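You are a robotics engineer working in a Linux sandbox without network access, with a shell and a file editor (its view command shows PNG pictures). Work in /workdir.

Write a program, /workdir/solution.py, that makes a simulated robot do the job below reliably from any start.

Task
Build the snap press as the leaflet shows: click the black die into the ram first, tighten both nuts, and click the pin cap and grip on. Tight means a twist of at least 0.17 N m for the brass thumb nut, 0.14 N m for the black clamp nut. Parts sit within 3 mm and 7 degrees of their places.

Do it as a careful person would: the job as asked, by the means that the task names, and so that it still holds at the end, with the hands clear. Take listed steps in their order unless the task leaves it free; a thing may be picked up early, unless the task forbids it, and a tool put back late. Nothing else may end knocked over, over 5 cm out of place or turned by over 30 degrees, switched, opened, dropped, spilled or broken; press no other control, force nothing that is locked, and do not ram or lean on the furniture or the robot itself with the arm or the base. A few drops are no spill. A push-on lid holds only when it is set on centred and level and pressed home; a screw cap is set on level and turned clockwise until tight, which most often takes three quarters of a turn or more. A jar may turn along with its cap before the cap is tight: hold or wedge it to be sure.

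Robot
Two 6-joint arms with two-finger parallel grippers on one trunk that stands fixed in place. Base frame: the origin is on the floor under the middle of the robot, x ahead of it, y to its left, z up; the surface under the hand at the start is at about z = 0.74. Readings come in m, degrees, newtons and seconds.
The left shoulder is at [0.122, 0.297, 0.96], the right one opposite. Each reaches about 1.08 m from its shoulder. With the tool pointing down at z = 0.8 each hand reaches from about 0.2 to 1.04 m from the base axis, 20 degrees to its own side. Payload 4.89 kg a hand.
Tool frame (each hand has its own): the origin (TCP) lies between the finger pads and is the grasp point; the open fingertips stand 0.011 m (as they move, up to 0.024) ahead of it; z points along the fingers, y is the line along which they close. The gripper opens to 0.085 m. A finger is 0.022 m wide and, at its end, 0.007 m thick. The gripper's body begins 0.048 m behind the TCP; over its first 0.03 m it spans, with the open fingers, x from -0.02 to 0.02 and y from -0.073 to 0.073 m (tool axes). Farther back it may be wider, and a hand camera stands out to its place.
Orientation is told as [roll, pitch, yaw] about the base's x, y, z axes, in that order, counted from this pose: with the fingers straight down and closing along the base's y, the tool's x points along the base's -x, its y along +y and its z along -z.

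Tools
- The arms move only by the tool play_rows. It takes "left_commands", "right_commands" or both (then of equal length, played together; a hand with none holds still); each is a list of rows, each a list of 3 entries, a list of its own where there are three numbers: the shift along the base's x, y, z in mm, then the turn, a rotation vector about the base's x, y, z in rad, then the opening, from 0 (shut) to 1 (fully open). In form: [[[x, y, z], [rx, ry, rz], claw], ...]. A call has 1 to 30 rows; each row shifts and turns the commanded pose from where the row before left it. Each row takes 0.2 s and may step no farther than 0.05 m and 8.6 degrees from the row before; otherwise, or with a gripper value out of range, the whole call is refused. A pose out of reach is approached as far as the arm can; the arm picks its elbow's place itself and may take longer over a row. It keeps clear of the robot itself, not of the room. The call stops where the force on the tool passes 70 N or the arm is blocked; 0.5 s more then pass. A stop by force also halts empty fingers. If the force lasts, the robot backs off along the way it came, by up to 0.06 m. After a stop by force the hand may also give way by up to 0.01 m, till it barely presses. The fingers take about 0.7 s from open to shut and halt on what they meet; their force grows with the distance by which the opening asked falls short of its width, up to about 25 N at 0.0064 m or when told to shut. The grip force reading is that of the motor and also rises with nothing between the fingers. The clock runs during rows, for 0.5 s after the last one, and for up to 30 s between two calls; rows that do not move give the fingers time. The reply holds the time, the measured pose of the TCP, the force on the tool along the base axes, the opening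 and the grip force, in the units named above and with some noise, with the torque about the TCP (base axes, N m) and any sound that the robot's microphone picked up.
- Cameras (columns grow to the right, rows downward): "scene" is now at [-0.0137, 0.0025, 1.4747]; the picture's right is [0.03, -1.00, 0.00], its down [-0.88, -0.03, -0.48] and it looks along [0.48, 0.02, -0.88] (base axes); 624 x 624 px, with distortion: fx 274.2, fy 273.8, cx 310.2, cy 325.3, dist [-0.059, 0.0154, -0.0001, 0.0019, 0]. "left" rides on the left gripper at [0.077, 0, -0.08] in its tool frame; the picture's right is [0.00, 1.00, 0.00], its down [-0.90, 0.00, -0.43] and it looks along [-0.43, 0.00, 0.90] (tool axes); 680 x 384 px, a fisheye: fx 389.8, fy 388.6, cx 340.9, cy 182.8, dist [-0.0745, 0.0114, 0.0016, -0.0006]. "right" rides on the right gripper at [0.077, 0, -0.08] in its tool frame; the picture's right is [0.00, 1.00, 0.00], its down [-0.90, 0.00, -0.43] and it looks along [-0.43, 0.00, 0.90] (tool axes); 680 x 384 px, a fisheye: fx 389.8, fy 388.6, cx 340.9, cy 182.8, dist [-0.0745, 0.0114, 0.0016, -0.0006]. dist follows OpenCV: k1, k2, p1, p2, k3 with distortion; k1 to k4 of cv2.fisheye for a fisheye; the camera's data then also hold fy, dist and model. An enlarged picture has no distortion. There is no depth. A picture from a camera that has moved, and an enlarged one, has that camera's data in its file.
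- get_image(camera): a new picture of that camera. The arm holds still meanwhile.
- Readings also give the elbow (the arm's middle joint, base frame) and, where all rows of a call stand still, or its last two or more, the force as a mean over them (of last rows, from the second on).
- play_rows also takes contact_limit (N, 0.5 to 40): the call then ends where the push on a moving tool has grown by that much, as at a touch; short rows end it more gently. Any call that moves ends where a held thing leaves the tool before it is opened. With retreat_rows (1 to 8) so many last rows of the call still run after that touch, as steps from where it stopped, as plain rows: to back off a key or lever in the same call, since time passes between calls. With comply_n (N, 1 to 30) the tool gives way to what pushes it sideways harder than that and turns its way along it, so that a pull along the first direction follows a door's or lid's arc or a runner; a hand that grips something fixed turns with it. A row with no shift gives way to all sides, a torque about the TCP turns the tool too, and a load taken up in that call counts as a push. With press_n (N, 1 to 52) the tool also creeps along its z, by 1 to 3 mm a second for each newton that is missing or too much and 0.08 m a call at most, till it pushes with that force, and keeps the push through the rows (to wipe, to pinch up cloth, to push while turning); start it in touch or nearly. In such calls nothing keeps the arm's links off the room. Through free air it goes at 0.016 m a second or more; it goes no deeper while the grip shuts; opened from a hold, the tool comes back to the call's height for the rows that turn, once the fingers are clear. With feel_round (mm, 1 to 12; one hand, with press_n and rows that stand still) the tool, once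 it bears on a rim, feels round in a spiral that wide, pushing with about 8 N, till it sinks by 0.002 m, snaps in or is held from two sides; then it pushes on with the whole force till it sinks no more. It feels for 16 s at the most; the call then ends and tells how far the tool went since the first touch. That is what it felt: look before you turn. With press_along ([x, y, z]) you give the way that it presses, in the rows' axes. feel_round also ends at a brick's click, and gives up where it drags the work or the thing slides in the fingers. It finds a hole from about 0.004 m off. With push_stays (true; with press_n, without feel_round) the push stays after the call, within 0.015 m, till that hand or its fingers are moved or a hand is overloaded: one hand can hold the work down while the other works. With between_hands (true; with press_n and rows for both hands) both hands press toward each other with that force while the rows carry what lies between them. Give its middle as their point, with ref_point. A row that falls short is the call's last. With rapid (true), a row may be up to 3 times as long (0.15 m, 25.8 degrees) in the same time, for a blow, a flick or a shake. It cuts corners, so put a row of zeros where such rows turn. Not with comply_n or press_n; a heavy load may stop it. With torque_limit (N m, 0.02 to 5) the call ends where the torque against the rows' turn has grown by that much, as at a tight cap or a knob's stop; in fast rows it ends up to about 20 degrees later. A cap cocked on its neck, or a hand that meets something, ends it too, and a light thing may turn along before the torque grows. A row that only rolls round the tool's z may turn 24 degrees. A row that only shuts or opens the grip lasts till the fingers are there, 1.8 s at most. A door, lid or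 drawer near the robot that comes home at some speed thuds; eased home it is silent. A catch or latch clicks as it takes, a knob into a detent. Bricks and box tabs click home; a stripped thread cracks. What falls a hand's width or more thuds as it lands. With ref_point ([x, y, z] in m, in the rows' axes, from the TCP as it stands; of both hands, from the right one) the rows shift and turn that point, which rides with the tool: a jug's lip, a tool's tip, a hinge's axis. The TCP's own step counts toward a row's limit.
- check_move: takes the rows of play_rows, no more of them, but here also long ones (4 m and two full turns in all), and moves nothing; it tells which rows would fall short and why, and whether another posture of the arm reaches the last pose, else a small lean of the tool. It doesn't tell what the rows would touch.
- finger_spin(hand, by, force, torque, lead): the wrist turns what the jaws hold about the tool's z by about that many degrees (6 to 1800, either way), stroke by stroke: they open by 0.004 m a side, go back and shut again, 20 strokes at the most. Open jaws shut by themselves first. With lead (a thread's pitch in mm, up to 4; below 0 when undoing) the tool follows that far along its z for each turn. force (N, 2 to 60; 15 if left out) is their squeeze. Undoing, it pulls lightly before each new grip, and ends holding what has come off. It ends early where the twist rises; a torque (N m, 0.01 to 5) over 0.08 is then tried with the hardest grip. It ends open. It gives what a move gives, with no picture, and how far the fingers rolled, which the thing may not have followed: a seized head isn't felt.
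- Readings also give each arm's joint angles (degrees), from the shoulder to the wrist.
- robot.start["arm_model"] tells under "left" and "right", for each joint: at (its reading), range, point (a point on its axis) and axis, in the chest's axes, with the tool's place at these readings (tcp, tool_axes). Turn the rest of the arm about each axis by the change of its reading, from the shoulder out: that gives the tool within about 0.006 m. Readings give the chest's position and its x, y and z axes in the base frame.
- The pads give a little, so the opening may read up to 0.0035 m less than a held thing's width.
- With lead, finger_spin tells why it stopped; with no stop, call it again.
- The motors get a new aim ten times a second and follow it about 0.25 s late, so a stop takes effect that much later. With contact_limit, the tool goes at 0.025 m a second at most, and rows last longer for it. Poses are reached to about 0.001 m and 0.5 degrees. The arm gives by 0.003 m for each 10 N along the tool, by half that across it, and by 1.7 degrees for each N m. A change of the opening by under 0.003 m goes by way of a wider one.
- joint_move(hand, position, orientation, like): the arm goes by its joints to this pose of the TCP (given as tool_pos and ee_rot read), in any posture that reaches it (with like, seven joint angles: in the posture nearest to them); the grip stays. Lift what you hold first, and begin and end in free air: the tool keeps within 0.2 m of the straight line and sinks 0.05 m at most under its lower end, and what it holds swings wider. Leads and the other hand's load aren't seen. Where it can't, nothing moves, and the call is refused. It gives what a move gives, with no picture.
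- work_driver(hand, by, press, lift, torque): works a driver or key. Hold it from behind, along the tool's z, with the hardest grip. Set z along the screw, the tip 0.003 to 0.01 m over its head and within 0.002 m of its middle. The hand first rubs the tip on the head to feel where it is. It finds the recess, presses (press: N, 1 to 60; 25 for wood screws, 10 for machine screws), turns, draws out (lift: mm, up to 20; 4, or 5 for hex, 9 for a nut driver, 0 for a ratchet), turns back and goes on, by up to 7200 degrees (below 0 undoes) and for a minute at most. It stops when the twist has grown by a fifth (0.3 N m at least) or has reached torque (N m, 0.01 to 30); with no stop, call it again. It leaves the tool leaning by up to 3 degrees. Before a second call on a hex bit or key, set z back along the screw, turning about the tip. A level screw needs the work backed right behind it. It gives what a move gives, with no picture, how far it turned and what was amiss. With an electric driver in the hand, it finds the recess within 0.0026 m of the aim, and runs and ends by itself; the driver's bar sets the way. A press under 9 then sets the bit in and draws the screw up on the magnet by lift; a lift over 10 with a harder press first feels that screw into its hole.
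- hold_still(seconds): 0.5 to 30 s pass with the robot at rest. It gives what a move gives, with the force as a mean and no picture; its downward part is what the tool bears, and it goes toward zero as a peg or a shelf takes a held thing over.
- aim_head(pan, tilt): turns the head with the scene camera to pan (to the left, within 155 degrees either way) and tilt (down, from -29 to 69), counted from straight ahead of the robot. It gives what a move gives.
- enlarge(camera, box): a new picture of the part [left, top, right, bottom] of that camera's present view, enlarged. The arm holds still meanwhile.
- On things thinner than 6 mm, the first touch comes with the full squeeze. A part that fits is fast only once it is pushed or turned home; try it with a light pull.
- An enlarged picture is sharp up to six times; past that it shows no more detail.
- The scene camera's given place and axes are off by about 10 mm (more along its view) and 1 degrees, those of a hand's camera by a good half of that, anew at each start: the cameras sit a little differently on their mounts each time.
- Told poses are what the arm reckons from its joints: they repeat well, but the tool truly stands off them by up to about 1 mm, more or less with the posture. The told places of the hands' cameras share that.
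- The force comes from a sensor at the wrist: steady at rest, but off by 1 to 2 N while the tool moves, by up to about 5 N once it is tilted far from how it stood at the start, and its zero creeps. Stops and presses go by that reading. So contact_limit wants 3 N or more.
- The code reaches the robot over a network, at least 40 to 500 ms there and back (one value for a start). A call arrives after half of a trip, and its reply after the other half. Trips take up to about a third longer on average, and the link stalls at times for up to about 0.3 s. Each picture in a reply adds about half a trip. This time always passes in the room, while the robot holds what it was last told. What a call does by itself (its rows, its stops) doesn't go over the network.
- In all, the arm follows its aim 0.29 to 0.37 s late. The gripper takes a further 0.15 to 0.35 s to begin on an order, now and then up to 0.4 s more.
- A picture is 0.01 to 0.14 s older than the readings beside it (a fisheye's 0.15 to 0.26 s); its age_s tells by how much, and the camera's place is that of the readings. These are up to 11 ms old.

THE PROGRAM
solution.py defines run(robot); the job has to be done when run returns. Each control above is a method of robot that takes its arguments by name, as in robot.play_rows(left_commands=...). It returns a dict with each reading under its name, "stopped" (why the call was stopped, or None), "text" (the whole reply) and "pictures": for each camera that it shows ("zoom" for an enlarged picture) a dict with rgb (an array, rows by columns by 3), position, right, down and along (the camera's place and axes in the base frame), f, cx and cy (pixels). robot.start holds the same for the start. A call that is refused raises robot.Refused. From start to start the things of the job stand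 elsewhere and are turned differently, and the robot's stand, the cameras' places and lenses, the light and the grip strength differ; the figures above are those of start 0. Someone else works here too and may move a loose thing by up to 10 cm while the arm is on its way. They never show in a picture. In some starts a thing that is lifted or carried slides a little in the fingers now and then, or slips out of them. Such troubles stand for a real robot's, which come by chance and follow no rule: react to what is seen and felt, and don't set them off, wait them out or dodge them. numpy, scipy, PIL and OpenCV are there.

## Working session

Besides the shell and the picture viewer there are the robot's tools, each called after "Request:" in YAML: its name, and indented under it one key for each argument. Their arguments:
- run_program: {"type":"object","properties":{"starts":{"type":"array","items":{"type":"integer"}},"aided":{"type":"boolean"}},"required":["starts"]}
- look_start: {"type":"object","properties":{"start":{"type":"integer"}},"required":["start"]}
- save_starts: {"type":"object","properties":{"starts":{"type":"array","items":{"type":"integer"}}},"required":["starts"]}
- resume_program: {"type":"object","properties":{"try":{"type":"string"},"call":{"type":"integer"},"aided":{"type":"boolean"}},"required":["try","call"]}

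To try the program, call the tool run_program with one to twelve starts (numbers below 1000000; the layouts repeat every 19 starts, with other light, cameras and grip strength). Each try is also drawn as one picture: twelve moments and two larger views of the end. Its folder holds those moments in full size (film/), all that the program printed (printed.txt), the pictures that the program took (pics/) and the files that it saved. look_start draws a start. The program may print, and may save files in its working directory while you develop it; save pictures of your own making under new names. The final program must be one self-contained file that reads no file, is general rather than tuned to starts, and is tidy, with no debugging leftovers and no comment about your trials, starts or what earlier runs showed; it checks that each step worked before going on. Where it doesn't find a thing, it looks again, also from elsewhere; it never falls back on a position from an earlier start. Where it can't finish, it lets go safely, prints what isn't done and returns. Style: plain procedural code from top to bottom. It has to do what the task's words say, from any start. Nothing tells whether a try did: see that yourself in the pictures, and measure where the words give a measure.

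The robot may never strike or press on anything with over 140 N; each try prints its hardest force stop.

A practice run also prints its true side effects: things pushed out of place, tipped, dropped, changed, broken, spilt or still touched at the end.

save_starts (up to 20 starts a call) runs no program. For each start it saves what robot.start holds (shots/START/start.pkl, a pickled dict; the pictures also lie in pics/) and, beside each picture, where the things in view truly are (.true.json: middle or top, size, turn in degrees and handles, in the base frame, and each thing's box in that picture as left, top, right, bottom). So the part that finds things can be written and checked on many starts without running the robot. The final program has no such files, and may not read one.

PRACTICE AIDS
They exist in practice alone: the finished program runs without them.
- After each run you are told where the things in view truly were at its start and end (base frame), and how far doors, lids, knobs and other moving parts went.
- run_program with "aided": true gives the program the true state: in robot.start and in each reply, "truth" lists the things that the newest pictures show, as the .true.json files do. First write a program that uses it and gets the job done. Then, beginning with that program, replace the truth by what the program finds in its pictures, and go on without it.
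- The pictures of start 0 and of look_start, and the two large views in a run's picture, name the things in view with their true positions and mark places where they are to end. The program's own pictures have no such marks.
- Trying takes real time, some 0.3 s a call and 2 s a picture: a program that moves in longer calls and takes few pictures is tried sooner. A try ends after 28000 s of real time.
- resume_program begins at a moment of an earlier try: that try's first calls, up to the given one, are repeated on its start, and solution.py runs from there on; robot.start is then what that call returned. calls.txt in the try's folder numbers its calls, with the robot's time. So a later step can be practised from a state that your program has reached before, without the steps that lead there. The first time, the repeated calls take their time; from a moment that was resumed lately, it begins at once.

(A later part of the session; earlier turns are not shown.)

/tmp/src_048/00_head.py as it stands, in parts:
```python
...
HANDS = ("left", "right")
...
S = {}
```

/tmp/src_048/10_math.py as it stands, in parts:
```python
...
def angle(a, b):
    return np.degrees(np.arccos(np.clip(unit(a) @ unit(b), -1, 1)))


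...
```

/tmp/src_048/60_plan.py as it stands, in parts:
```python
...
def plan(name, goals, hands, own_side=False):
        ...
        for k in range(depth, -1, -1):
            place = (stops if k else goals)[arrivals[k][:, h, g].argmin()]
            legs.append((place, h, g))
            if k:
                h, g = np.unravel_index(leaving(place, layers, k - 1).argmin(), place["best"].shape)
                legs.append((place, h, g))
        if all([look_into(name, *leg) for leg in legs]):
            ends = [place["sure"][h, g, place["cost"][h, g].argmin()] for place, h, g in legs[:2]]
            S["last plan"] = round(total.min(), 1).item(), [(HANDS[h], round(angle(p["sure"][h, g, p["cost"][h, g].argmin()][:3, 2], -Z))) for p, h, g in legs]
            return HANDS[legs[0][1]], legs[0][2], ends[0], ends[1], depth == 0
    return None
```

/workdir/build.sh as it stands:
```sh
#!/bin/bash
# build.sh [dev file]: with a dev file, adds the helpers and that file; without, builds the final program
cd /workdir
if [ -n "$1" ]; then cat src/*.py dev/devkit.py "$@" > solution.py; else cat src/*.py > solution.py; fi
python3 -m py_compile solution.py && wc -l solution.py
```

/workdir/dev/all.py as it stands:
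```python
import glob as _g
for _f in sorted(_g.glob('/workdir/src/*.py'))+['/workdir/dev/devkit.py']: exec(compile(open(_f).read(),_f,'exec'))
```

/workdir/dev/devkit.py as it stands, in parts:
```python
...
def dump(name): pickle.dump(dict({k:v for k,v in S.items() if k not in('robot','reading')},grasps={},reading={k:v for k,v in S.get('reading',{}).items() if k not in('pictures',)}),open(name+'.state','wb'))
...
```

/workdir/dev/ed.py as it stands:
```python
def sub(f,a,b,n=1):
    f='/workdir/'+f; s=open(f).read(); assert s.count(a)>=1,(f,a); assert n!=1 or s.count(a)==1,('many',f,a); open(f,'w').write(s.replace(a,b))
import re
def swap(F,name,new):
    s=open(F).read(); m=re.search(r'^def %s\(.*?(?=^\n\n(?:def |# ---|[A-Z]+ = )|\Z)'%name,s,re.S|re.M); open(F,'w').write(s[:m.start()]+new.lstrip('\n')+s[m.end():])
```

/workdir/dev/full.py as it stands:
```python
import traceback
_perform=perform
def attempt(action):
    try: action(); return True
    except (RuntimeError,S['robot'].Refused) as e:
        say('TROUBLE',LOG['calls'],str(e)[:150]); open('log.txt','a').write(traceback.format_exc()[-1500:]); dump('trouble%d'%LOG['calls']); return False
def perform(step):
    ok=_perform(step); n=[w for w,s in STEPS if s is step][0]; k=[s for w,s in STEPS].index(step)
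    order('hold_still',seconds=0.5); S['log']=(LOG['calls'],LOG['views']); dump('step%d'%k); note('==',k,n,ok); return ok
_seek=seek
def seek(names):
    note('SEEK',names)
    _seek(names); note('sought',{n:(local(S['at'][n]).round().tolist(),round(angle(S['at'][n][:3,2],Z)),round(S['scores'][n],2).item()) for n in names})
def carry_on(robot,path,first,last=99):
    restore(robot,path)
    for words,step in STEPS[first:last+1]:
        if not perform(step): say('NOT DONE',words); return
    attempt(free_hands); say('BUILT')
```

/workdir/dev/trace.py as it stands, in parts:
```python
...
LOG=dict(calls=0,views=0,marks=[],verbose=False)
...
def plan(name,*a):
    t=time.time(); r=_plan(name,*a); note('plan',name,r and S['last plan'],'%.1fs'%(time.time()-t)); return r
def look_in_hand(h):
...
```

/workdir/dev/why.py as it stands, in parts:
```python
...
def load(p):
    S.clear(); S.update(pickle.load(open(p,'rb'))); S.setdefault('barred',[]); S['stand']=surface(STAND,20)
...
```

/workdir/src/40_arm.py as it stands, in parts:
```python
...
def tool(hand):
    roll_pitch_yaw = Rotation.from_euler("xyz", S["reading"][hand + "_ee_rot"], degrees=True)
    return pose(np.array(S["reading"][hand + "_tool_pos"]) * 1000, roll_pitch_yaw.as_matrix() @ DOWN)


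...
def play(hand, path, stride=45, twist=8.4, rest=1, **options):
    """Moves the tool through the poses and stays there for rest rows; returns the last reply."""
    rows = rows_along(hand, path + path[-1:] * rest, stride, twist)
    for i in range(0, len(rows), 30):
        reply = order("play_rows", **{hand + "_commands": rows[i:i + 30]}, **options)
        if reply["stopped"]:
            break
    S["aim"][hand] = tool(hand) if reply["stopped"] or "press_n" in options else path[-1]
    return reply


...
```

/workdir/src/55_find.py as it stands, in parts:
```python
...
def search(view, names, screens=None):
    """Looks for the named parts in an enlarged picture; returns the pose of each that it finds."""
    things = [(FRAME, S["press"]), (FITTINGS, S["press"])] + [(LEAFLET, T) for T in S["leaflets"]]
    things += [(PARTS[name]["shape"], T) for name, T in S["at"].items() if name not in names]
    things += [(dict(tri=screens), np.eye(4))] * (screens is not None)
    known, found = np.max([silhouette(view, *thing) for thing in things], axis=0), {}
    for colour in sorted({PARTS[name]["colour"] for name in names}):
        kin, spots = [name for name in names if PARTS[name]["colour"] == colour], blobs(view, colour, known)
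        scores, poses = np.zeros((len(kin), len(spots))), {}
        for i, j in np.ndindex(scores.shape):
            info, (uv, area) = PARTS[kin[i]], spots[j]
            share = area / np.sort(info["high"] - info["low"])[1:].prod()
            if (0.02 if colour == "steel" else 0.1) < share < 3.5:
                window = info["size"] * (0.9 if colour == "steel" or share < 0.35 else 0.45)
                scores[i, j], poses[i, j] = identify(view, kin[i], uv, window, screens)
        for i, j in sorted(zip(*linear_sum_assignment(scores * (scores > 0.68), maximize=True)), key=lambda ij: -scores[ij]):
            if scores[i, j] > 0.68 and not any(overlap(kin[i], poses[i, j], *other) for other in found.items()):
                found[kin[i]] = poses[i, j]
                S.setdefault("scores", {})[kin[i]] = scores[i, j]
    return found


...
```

```bash
cd /workdir && python3 - <<'E'
exec(open('dev/ed.py').read())
sub('src/60_plan.py','''            S["last plan"] = round(total.min(), 1).item(), [(HANDS[h], round(angle(p["sure"][h, g, p["cost"][h, g].argmin()][:3, 2], -Z))) for p, h, g in legs]
''','')
sub('src/55_find.py','''                S.setdefault("scores", {})[kin[i]] = scores[i, j]
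''','')
sub('src/40_arm.py','''tool(hand) if reply["stopped"] or "press_n" in options else path[-1]''','''tool(hand) if reply["stopped"] else path[-1]''')
sub('dev/trace.py',"r and S['last plan']","r and (r[0],round(angle(r[2][:3,2],-Z)),round(angle(r[3][:3,2],-Z)),'last' if r[4] else 'stop')")
sub('dev/trace.py',",round(S['scores'][n],2).item())",")")
E
cat src/*.py > /tmp/all.py; python3 - <<'E'
import ast,re,collections
s=open('/tmp/all.py').read(); t=ast.parse(s)
names=collections.Counter(n.id for n in ast.walk(t) if isinstance(n,ast.Name) and isinstance(n.ctx,ast.Load))
for n in t.body:
    if isinstance(n,ast.FunctionDef):
        if not names[n.name]: print('unused',n.name)
        used={m.id for m in ast.walk(n) if isinstance(m,ast.Name) and isinstance(m.ctx,ast.Load)}
        st={m.id for m in ast.walk(n) if isinstance(m,ast.Name) and isinstance(m.ctx,ast.Store)}|{a.arg for a in n.args.args}
        if st-used-{'_'}: print('unused local',n.name,st-used-{'_'})
        if not ast.get_docstring(n) and len(n.body)>3: print('nodoc',n.name)
    if isinstance(n,ast.Assign):
        for m in ast.walk(n.targets[0]):
            if isinstance(m,ast.Name) and not names[m.id]: print('unused',m.id)
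keys=collections.Counter(re.findall(r'S\["([a-z ]+)"\]',s)); print(keys)
L=[len(l) for l in s.split('\n')]
for w in (120,125,130,135,140): print(w,sum(x>w for x in L))
print(len(L))
E
which black ruff pyflakes flake8 autopep8 yapf 2>/dev/null; python3 -c "import black" 2>&1 | tail -1
```

```text
nodoc pose
nodoc project
nodoc order
nodoc begin
unused local find_board {'b'}
unused local axial {'W'}
nodoc put_ram_in
nodoc click_cap
unused run
nodoc run
Counter({'at': 52, 'press': 49, 'held': 39, 'aim': 23, 'busy': 19, 'width': 14, 'clicked': 11, 'fix': 11, 'idle': 10, 'claw': 9, 'arm': 7, 'mount': 7, 'lens': 7, 'fixed': 6, 'reading': 6, 'mat': 4, 'leaflets': 4, 'barred': 4, 'robot': 3, 'grasps': 3, 'stand': 2, 'paper': 2, 'taken': 2, 'looks': 2, 'tri': 1, 'lever': 1})
120 122
125 81
130 53
135 30
140 20
2182
ModuleNotFoundError: No module named 'black'Traceback (most recent call last):
  File "<stdin>", line 8, in <module>
  File "<string>", line 2, in sub
AssertionError: ('/workdir/dev/trace.py', ",round(S['scores'][n],2).item())")
```

```bash
cd /workdir && python3 - <<'E'
exec(open('dev/ed.py').read())
sub('dev/trace.py',",round(S['scores'][n],2).item())",")") if ",round(S['scores'][n],2).item())" in open('dev/trace.py').read() else None
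E
grep -n "scores\|last plan" dev/trace.py dev/why.py | cut -c1-260; awk 'length>120 {print FILENAME":"FNR": "$0}' src/*.py | sed 's#src/##'
```

```text
dev/why.py:20:    try: plan(name,goals,hands,own); print('plan',S['last plan'])
20_mesh.py:39:     return loft([np.c_[o, np.full(len(o), z)] for o, z in ((middle, z0), (outline, z0), (outline, z1), (middle, z1))], T)
25_parts.py:35:     """holds: (width, patch, the patch's axes) for each place where the part can be gripped; spins: it is round about its z."""
25_parts.py:38:     return dict(shape=shape, colour=colour, grams=grams, centre=centre, holds=holds, spins=spins, cloud=cloud, rests=rests(hull, centre, spins),
25_parts.py:44:     """A round part, held across its axis as holds say (width, from, to) or, if it is short and stiff, from end to end."""
25_parts.py:56:     return dict(tri=np.zeros((0, 3, 3)), point=np.array(rows + columns, float), tangent=np.array([Y] * len(rows) + [X] * len(columns)),
25_parts.py:61:     return join(box(x - gap - 4.2, x + gap + 4.2, y - 5, y + 5, 0, bed), box(x + gap, x + gap + 4.2, y - 5, y + 5, bed, top),
25_parts.py:73:              loft([square(*s) for s in ((11, 11, 74), (11, 11, 75), (11, 11, 105), (9, 9, 109), (0, 0, 109))], pose([50, 0, 0])),
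25_parts.py:76: BAR = only(BAR, (abs(BAR["point"][:, 0] - 60) > 56) | (BAR["point"][:, 0] % 4.8 < 1.6))  # The ends tell which way round the lever lies.
25_parts.py:81: GRID = ruling([-155.1, -105.1, -55.1, -5.1, 45.0, 95.5], [-401.3, -350.6, -300.1, -250.1, -200.9, -150.5, -100.2, -49.9, -0.7,
25_parts.py:88:     "ram with die": turned_part(RAM + [(7.5, 72), (7.5, 86.5), (6, 88), (0, 88)], "steel", 160, 37, [(26, 1, 10), (16, 10, 70)]),
25_parts.py:94:     "thumb nut": turned_part([(3.35, 0), (7.5, 0), (7.5, 6), (11.85, 6), (11.85, 16), (10.85, 17), (3.35, 17), (3.35, 0)],
25_parts.py:96:     "head": part(join(lathe([(8.4, 0), (17, 0), (17, 35), (9.4, 35), (8.4, 34), (8.4, 0)]), soft_box(9, 83, -13.6, 13.6, 0, 35, 2),
25_parts.py:97:                       loft([square(*s) for s in ((11.5, 11.5, 0), (20, 20, 0), (20, 20, 35), (11.5, 11.5, 35), (11.5, 11.5, 0))],
25_parts.py:100:                       *[mouth(5.3, [38, side * y, 81], side * way) for side in (-1, 1) for y, way in ((13.6, Y), (6.6, -Y))]),
25_parts.py:104:     "spring": turned_part([(9.5, 0.6), (11.7, 0.6), (11.7, 26.8), (9.5, 26.8), (9.5, 0.6)], "steel", 15, 13.7, [(23.4, 1, 26)]),
25_parts.py:107:                   "steel", 220, [65, 0, 0], [(12, patch(30, 122, -8, 8), np.eye(3)), (16, patch(30, 122, -6, 6), turn(X, 90))]),
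25_parts.py:110:     "cap": turned_part([(0, 11), (4.2, 11), (4.2, 1), (5.2, 0), (10, 0), (10, 15), (8, 17), (0, 17)], "brass", 6, 8.8, [(20, 0, 15)]),
25_parts.py:111:     "grip": turned_part([(0, 30), (5.2, 30), (5.2, 1), (6.2, 0), (12, 0), (12, 58), (10, 60), (0, 60)], "red", 30, 31, [(24, 0, 58)]),
30_vision.py:30:     return np.sqrt(abs(np.linalg.det(project(view, point + np.array([side, np.cross(ray, side)])) - project(view, point))))
30_vision.py:35:     return (uv[..., 0] >= margin) & (uv[..., 0] <= w - 1 - margin) & (uv[..., 1] >= margin) & (uv[..., 1] <= h - 1 - margin)
30_vision.py:173:         worth = np.where(inside(view, uv, 1), np.minimum(uv, np.array(view["rgb"].shape[1::-1]) - uv).min(2) * view["f"] ** 2, -2)
30_vision.py:176:     return dict(camera=views[0]["camera"], rgb=rgb, soft=[], model=None, dist=None, T=P @ pose(eye, np.array([-Y, -X, -Z]).T),
30_vision.py:193:     rgb = cv2.GaussianBlur(view["rgb"].astype(np.float32), (0, 0), 0.8) * (MAT / S["mat"][view["camera"]]).astype(np.float32)
30_vision.py:203:         return np.maximum(neutral * ramp(light, -0.2, -0.45), ramp(light, -0.9, -1.2) * ramp(abs(blue), 0.5, 0.35) * ramp(blue, 0.25, 0.1) * ramp(red, 0.5, 0.3))
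30_vision.py:212:     """For each pose, how well the shape fits at best when it is slid in the picture by up to window mm, and that slide."""
30_vision.py:231:             edge, body = (maps.take(at[:, None] + slides @ [1, side], mode="clip") for at in (np.rint(uv).astype(int) @ [1, side] + way * side ** 2, body))
40_arm.py:12:     """For tool poses (..., 4, 4): how many degrees the joints have to spare, the last joint's angle, and balls along the arm."""
40_arm.py:23:     elbow = np.arccos(np.clip((reach ** 2 - arm["upper"] ** 2 - arm["fore"] ** 2) / (2 * arm["upper"] * arm["fore"]), -1, 1))
40_arm.py:24:     lift = np.arctan2((w1 * out).sum(-1), w1[..., 2]) - np.arctan2(arm["fore"] * np.sin(elbow), arm["upper"] + arm["fore"] * np.cos(elbow))
40_arm.py:26:     nod, twist = wrap(np.degrees(np.arctan2((z * out).sum(-1), z[..., 2]) - lift - elbow) - 45), np.degrees(np.arcsin((z * n).sum(-1)))
40_arm.py:30:     balls = np.stack([w + 55 * z, w, w + 50 * a, w + 100 * a, w1 + 65 * n, w1, 0.85 * w1 + 0.15 * bend, 0.7 * w1 + 0.3 * bend], -2)
40_arm.py:32:     trunk, shoulder = (np.linalg.norm(balls[..., :2] - at, axis=-1).min(-1) for at in (0, S["arm"][OTHER[hand]]["base"][:2]))
40_arm.py:46:                      [[-20, min(g, 12), -50], [20, min(g + 48, 77), t - 55]], [[-20, 0, -96], [20, min(g + 58, 75), -48]],
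40_arm.py:47:                      [[-38, 0, -150], [38, 38, -100]], [[-57, 0, -122], [-28, 18, -80]], [[38, 0, -130], [64, 10, -108]],
40_arm.py:54:     sides = [box(low[0], high[0], *sorted(side * np.array([low[1], high[1]])), low[2], high[2]) for low, high in boxes for side in (1, -1)]
40_arm.py:77:     """How far the gripper's first count boxes, or all but its pads, are above the board or table, for tool poses (..., 4, 4)."""
40_arm.py:86:     half = np.vstack([np.stack(np.meshgrid(*[np.linspace(a, b, int((b - a) / 12) + 2) for a, b in zip(low, high)]), -1).reshape(-1, 3)
40_arm.py:94:     """Points on everything that stands on the table, but for the named parts, and on a hand (by default the one that has to stay)."""
40_arm.py:101:     """The least gap between the cloud and the gripper, the wrist and a load given as (part's name, its pose in the tool)."""
40_arm.py:204:         path.append(pose(base + place, Rotation.from_rotvec(lean[0] + s * (lean[1] - lean[0])).as_matrix() @ turn(Z, yaw[0] + s * sweep) @ DOWN))
40_arm.py:230:         margin = 14 if first or last else min(14, clearance(hand, A, opening, cloud, load) - 1, clearance(hand, B, opening, cloud, load) - 1)
40_arm.py:275:     if travel(hand, goal) or (edge_away(hand) and travel(hand, goal)) or any(travel(hand, T) and travel(hand, goal) for T in detours):
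40_arm.py:311:     view = dict(camera=camera, rgb=picture["rgb"], told=told, T=told @ S["fix"][camera], soft=[], model=picture.get("model"),
40_arm.py:312:                 dist=picture.get("dist"), f=picture["f"], fy=picture.get("fy", picture["f"]), cx=picture["cx"] - 0.5, cy=picture["cy"] - 0.5)
40_arm.py:338:     reply = order("enlarge", camera=camera, box=[int(u - half), int(v - half), int(u - half) + int(2 * half), int(v - half) + int(2 * half)])
40_arm.py:352:     S.update(robot=robot, reading=start, at={}, leaflets=[], mat={}, held=dict.fromkeys(HANDS), width=dict.fromkeys(HANDS, 0),
40_arm.py:353:              press=pose([500, 0, TABLE + 9]), grasps={}, idle={}, taken={}, barred=[], busy=None, clicked=False, looks=0,
50_survey.py:32:         r, g, b = np.moveaxis(np.log(sample(view["rgb"], project(view, apply(P, np.stack([x, y, 0 * x], -1)))) + 6.0), 2, 0)
50_survey.py:63:     guesses = [P @ pose([x, side, -9], turn(Z, yaw)) for x in range(115, 260, 8) for side in range(-200, 201, 10) for yaw in range(-24, 25, 3)]
50_survey.py:64:     scores = np.array([(sample(paper, project(view, apply(T, face))[None])[0] - 0.5) @ sign / len(sign) for T in guesses])
50_survey.py:76:     S.update(press=P, at={name: change @ T for name, T in S["at"].items()}, leaflets=[change @ T for T in S["leaflets"]])
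50_survey.py:80:     """Finds how the hands' cameras sit on their mounts, and where the press stands, from views of the frame and the board's lines."""
50_survey.py:84:     spread = np.array(([0.3, 0.3, 0.3, 0.001] if board_known else [20, 20, 5, 0.03]) + [5, 5, 12, 0.012, 0.012, 0.012] * 2)
50_survey.py:94:         staged = lambda x: [item for view in views for item in fixtures(refixed(view, fixes(x)[view["camera"]]), press(x), lines)]
50_survey.py:98:     return min(np.concatenate([support(*item, 0.6) for item in fixtures(refixed(view, S["fix"][view["camera"]]), S["press"])[::2]]).mean()
55_find.py:48:     """The pose near T that fits the views best; spread is how far off T may be, in mm and degrees about the base's axes."""
55_find.py:64:     filled, spilt, clear = ((c * mask).sum() / (mask.sum() + 1) for c, mask in ((colour, body * free), (colour, halo), (hue(small, "ground"), halo)))
55_find.py:66:     score = edges + 0.4 * (min(filled * (2.5 if info["colour"] == "steel" else 1.2), 1) - 1.5 * spilt) - loose * max(0.45 - clear, 0)
55_find.py:71:     """The likeness and the pose of the best fit near T of a part that lies loose, and may lean by about so many degrees."""
55_find.py:87:     kinds = [[laid(down, yaw) for yaw in ([0] if info["spins"] and abs(down[2]) > 0.99 else yaws)] for down in info["rests"]]
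55_find.py:89:         kinds.append([centred(turn(Z, yaw) @ turn(Y, tilt), uv) for tilt in (20, 42, 65, 115, 140) for yaw in yaws[::2]])
55_find.py:91:     ranked = scan(view, info["shape"], info["colour"], info["cloud"], sum(kinds, []), middle(name, kinds[0][0]), info["size"], window)
55_find.py:96:         if rough > ranked[0][0] - 0.2 and len(alike) < 3 - (len(tried) > 4) * 2 and all(np.abs(axes - other).max() > 0.3 for other in alike):
55_find.py:99:             fits.append(fit_loose(view, name, T, 15 if kind == len(info["rests"]) else 7 if may_lean(name, T) else 0.2, screens))
55_find.py:138:         for i, j in sorted(zip(*linear_sum_assignment(scores * (scores > 0.68), maximize=True)), key=lambda ij: -scores[ij]):
55_find.py:151:     """The triangles of all that may hide something in the view: the frame, the fingers and every part but the named ones."""
55_find.py:152:     things = [(PARTS[name]["shape"], T) for name, T in dict(S["at"], frame=S["press"]).items() if name not in but] + [(FITTINGS, S["press"])]
55_find.py:182:     """Takes the hand's camera to the first place that it reaches of those from which it sees the target so; False if there is none."""
55_find.py:247:             if travel(hand, viewpoint(hand, apply(S["press"], [-40, SIDE[hand] * y, 0]), distance, SIDE[hand] * yaw, slant)):
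60_plan.py:26:                         options.append((0.6 * max(4.5 - spread, 0) + strain + ((mid[0] - x) / 9) ** 2 + 0.5 * max(5.5 - depth, 0) + 0.02 * depth, x, z))
60_plan.py:30:                 if cost < 4 and box_gap(local, boxes[:2, 0], boxes[:2, 1]) > 0.8 and box_gap(local, boxes[2:, 0], boxes[2:, 1]) > 3:
60_plan.py:38:     """What each hand and grasp costs with the part at T: lying loose, or in its place, which it enters along way (in mm).
60_plan.py:40:     suits(tool poses, grasps) adds a cost of its own. The gaps to the cloud are looked into later, for the best ones only.
60_plan.py:48:     g, s = np.nonzero((down < -0.45) & (abs(askew) < 0.24) if way is None else (down < 0.1) & ((abs(askew) < 0.4) | (name == "lever")))
60_plan.py:60:         spare = np.min([spare, posture(hand, W + pose(60 * Z) - np.eye(4))[0], (balls[..., 2].min(-1) - S["press"][2, 3] - 70) / 2], axis=0)
60_plan.py:62:         strained = np.maximum(25 - spare, 0) * 0.04 + np.maximum(10 - spare, 0) * 0.2 + (last / 150) ** 2 * 0.5 + np.maximum(over - 120, 0) / 70
60_plan.py:65:     return dict(spins=spins, cost=cost, best=cost.min(2), cloud=cloud, way=way, sure={}, across=np.where([[aside < 85], [aside > -85]], np.inf, 0))
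60_plan.py:80:         poses, opening, least = [W, backed(W, 14), backed(W, 35), backed(W, HOVER), shifted(W, 15 * Z), shifted(W, 45 * Z)], widths[g] + 7, 1.3
60_plan.py:82:         poses, opening, least = [W, shifted(W, -way / 2), shifted(W, -way), backed(W, 14), backed(W, 35)], widths[g] + 8, 0.8
60_plan.py:90:     if gap > 0 and (clearance(HANDS[h], W, widths[g], place["cloud"]) < least or any(hand == HANDS[h] and alike(T) for hand, T in S["barred"])):
60_plan.py:93:     place["cost"][h, g, s] += 0.15 * max(3 + 7 * (way is None) - gap, 0) + 0.5 * max(5 * (way is None) - gap, 0) if gap > 0 else np.inf
60_plan.py:134:                     places.append(station(name, shifted(T, drop * Z), cloud, hands, extra=0.3 * tippy + 0.3 * (info["spins"] and not upright)))
60_plan.py:142:     Returns the hand, the grasp's number, the tool's poses at both ends and whether the leg ends at a goal; None if there is no way.
60_plan.py:146:     leaving = lambda place, layers, k: place["best"] + poor + layers[k] + (place["across"] if own_side and k == 0 else 0)
70_handle.py:28:     """Measures a loose part afresh with the hand's camera; if it is not near its last place, it is sought everywhere."""
70_handle.py:42:             T = fit([view], name, grounded(name, turned(T, rest, middle(name, T)), eye), [2, 2, 0.4, 0.2, 0.2, 3], (0.7, 0.5, 0.4), screens)
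70_handle.py:60:     """Measures how the part sits in the fingers, where it may have slid or swung; False, with the hand emptied, if it is gone."""
70_handle.py:67:     base, info, screens, pads = view["tool"], PARTS[name], finger_mesh(hand, view["tool"]), (tip(S["width"][hand]) - 7) * Z
70_handle.py:69:     ranked = scan(view, info["shape"], info["colour"], info["cloud"], swung, middle(name, base @ H), info["size"], 14)[:4]
70_handle.py:73:     starts += [(shifted(inv(base) @ T, down * slide[1] / scale), [6, 0.7, 6, 0.01, 0.1, 0.01]) for _, T, slide in ranked]
70_handle.py:77:         U = moved(adjust(lambda x: [(view, info["shape"], base @ moved(x), screens)], spread, (2.5, 2, 1.4, 1, 0.7, 0.5, 0.35, 0.25)))
70_handle.py:81:         best = max(best, (score + 0.1 * unmoved - min(slip @ [0.03, 0.01, 0.012] + 0.2 * swing_by, 0.2), U), key=lambda b: b[0])
70_handle.py:103:     """Shuts the fingers on a part with grasp g, the tool about at W; False if it lies otherwise than thought, or is not met."""
70_handle.py:105:     room = lambda spare: min(headroom(W, width + spare, None) + 1, *(clearance(hand, backed(W, by), width + spare, cloud) for by in (0, 14, 35)))
70_handle.py:149:     return apart(name, T @ upending(name, T, seat), seat) < depth + 3 and np.linalg.norm(np.cross(middle(name, T) - middle(name, seat), way)) < 5
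70_handle.py:176:     """Takes the held part to the tool pose W and measures it there; False if there is no way, or if it fell and had to be sought."""
70_handle.py:203:     """Lowers the held part on to the board with the tool about at W, lets go and backs away; False if it is still in the hand."""
70_handle.py:210:             T = turned(T, swing(T[:3, 2], T[:3, 2] + 0.07 * Z), middle(name, T))  # A push from the side would unlatch the die.
70_handle.py:211:         gap = min(apply(T, PARTS[name]["skin"])[:, 2].min() - S["press"][2, 3], headroom(T @ inv(H), S["width"][hand], 3))
70_handle.py:213:         play(hand, [shifted(W, 6 * Z), shifted(W, 4 * Z), shifted(W, 2 * Z), W], stride=5, twist=4, rest=3, contact_limit=7)
70_handle.py:223:         for spot in sorted(free_spots(name, cloud), key=lambda spot: -SIDE[hand] * (spot - S["press"][:3, 3])[1]) + [middle(name, W @ H)]:
70_handle.py:225:             if posture(hand, there)[0] > 1 and clearance(hand, there, S["width"][hand] + 12, cloud) > 1 and set_down(hand, there):
70_handle.py:256:     Without pick, the part is only laid where a hand can take it up in that way while the other one is busy at the frame.
80_build.py:23:     for by in [a * side + b * hover[:3, 1] + c * Z for a in (0, 35, -35, 70, -70) for b in (0, 45, -45) for c in (0, 35)]:
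80_build.py:58:     """Moves the tool along way to W, yielding to the side, till it meets a push of so many newtons; returns how far short it stays."""
80_build.py:73:     """Slides the held part along way into its seat, trying all round where it sticks; True if it got to within slack mm of it."""
80_build.py:88:     """Pushes the held part into its seat, harder by steps, while a busy other hand pushes back; True if it was heard to click."""
80_build.py:103:     """Slides the lever between the cheeks, a little above the ram, and tries farther to either side where it meets one of them."""
80_build.py:188:     """The tool's pose at the start of the longest clockwise stroke that it has room for at W, and that stroke in degrees."""
80_build.py:201:     rolls = lambda by, most, claw: [[[0, 0, 0], (z * np.radians(by) / (abs(by) // most + 1)).tolist(), claw / 85]] * int(abs(by) // most + 1)
80_build.py:214:     W = max((shifted(W, by * W[:3, 1]) for by in (5, -5)), key=lambda T: clearance(hand, shifted(T, -depth * way), S["width"][hand], cloud))
80_build.py:224:     return T is not None and apart(name, T, seat) < depth + 3 and np.linalg.norm((T - seat)[:2, 3]) < 3.5 and angle(T[:3, 2], Z) < 8
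80_build.py:248:     """Turns a nut by one stroke between the shut fingertips of both hands, till the twist reaches aim; returns the twist.
80_build.py:265:         move_both({hand: ways[hand] @ [0.75 * (step > 3), np.clip(0.17 * (load[hand][1] - 30), -2, 1)] for hand in HANDS})
80_build.py:288:     """A cost for tool poses that do not point about so many degrees off the vertical, towards a direction in the press's axes."""
80_build.py:297:         and np.isfinite(station("black die", seat, obstacles(name, "black die"), HANDS, (depth + 15) * way, axial)["best"]).any()
80_build.py:301:     """Stands the ram on its flange and clicks the die into it; a die that has come unlatched is taken out and put in anew."""
80_build.py:342:     """Brings the hole in the lever, which the left hand holds, in line with those in the cheeks, as the right hand's camera sees them."""
80_build.py:347:         view = close_view("right", np.vstack([box_of("lever", lever, 5), apply(S["at"]["head"], corners([-17, -17, 20], [60, 17, 95]))]))
80_build.py:349:         S["at"]["head"] = head = fit([view], "head", S["at"]["head"], [1, 0.7, 1, 0.2, 0.5, 0.3], reaches, screens_for(view, "head"))
80_build.py:372:     return seat_stations("cap", ["left"], leaning(-Y, 40), [arm_cloud("right", shifted(pin_tool, 5 * S["press"][:3, 1]), 45)])
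80_build.py:376:     """The left hand holds the lever while the right one pushes the pin through; then the right one backs the pin for the cap."""
```

```bash
cd /workdir && grep -n "'sought'" dev/trace.py | cut -c1-250; cat > dev/record.py <<'E'
# ---- record every reply, for replay offline
class Recorder:
    def __init__(self,robot):
        self.robot,self.start,self.Refused=robot,robot.start,robot.Refused; self.put('start',{},robot.start)
    def put(self,name,k,r):
        if isinstance(r,dict): r=dict(r,pictures={c:dict(p,rgb=cv2.imencode('.png',p['rgb'],[cv2.IMWRITE_PNG_COMPRESSION,1])[1]) for c,p in (r.get('pictures') or {}).items()})
        with open('replies.pkl','ab') as f: pickle.dump((name,k,r),f)
    def __getattr__(self,name):
        def call(**k):
            try: r=getattr(self.robot,name)(**k)
            except self.Refused as e: self.put(name,k,str(e)); raise
            self.put(name,k,r); return r
        return call
_begin,_attempt=begin,attempt
def begin(robot): _begin(robot if hasattr(robot,'replaying') else Recorder(robot))
def attempt(action): return LOG['calls']<1500 and _attempt(action)
_dump=dump
E
./build.sh dev/trace.py dev/full.py dev/record.py; rm -rf /tmp/src_051; cp -r src /tmp/src_051; python3 - <<'E'
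import sys; sys.path.insert(0,'/workdir'); import solution, pickle, os
os.makedirs('/tmp/rec',exist_ok=True); os.chdir('/tmp/rec')
class R:
    class Refused(Exception): pass
    start=pickle.load(open('/workdir/shots/3/start.pkl','rb'))
solution.begin(R()); print(os.path.getsize('replies.pkl'), solution.S['robot'].Refused)
E
```

```text
2350 solution.py
1313812 <class '__main__.R.Refused'>
```

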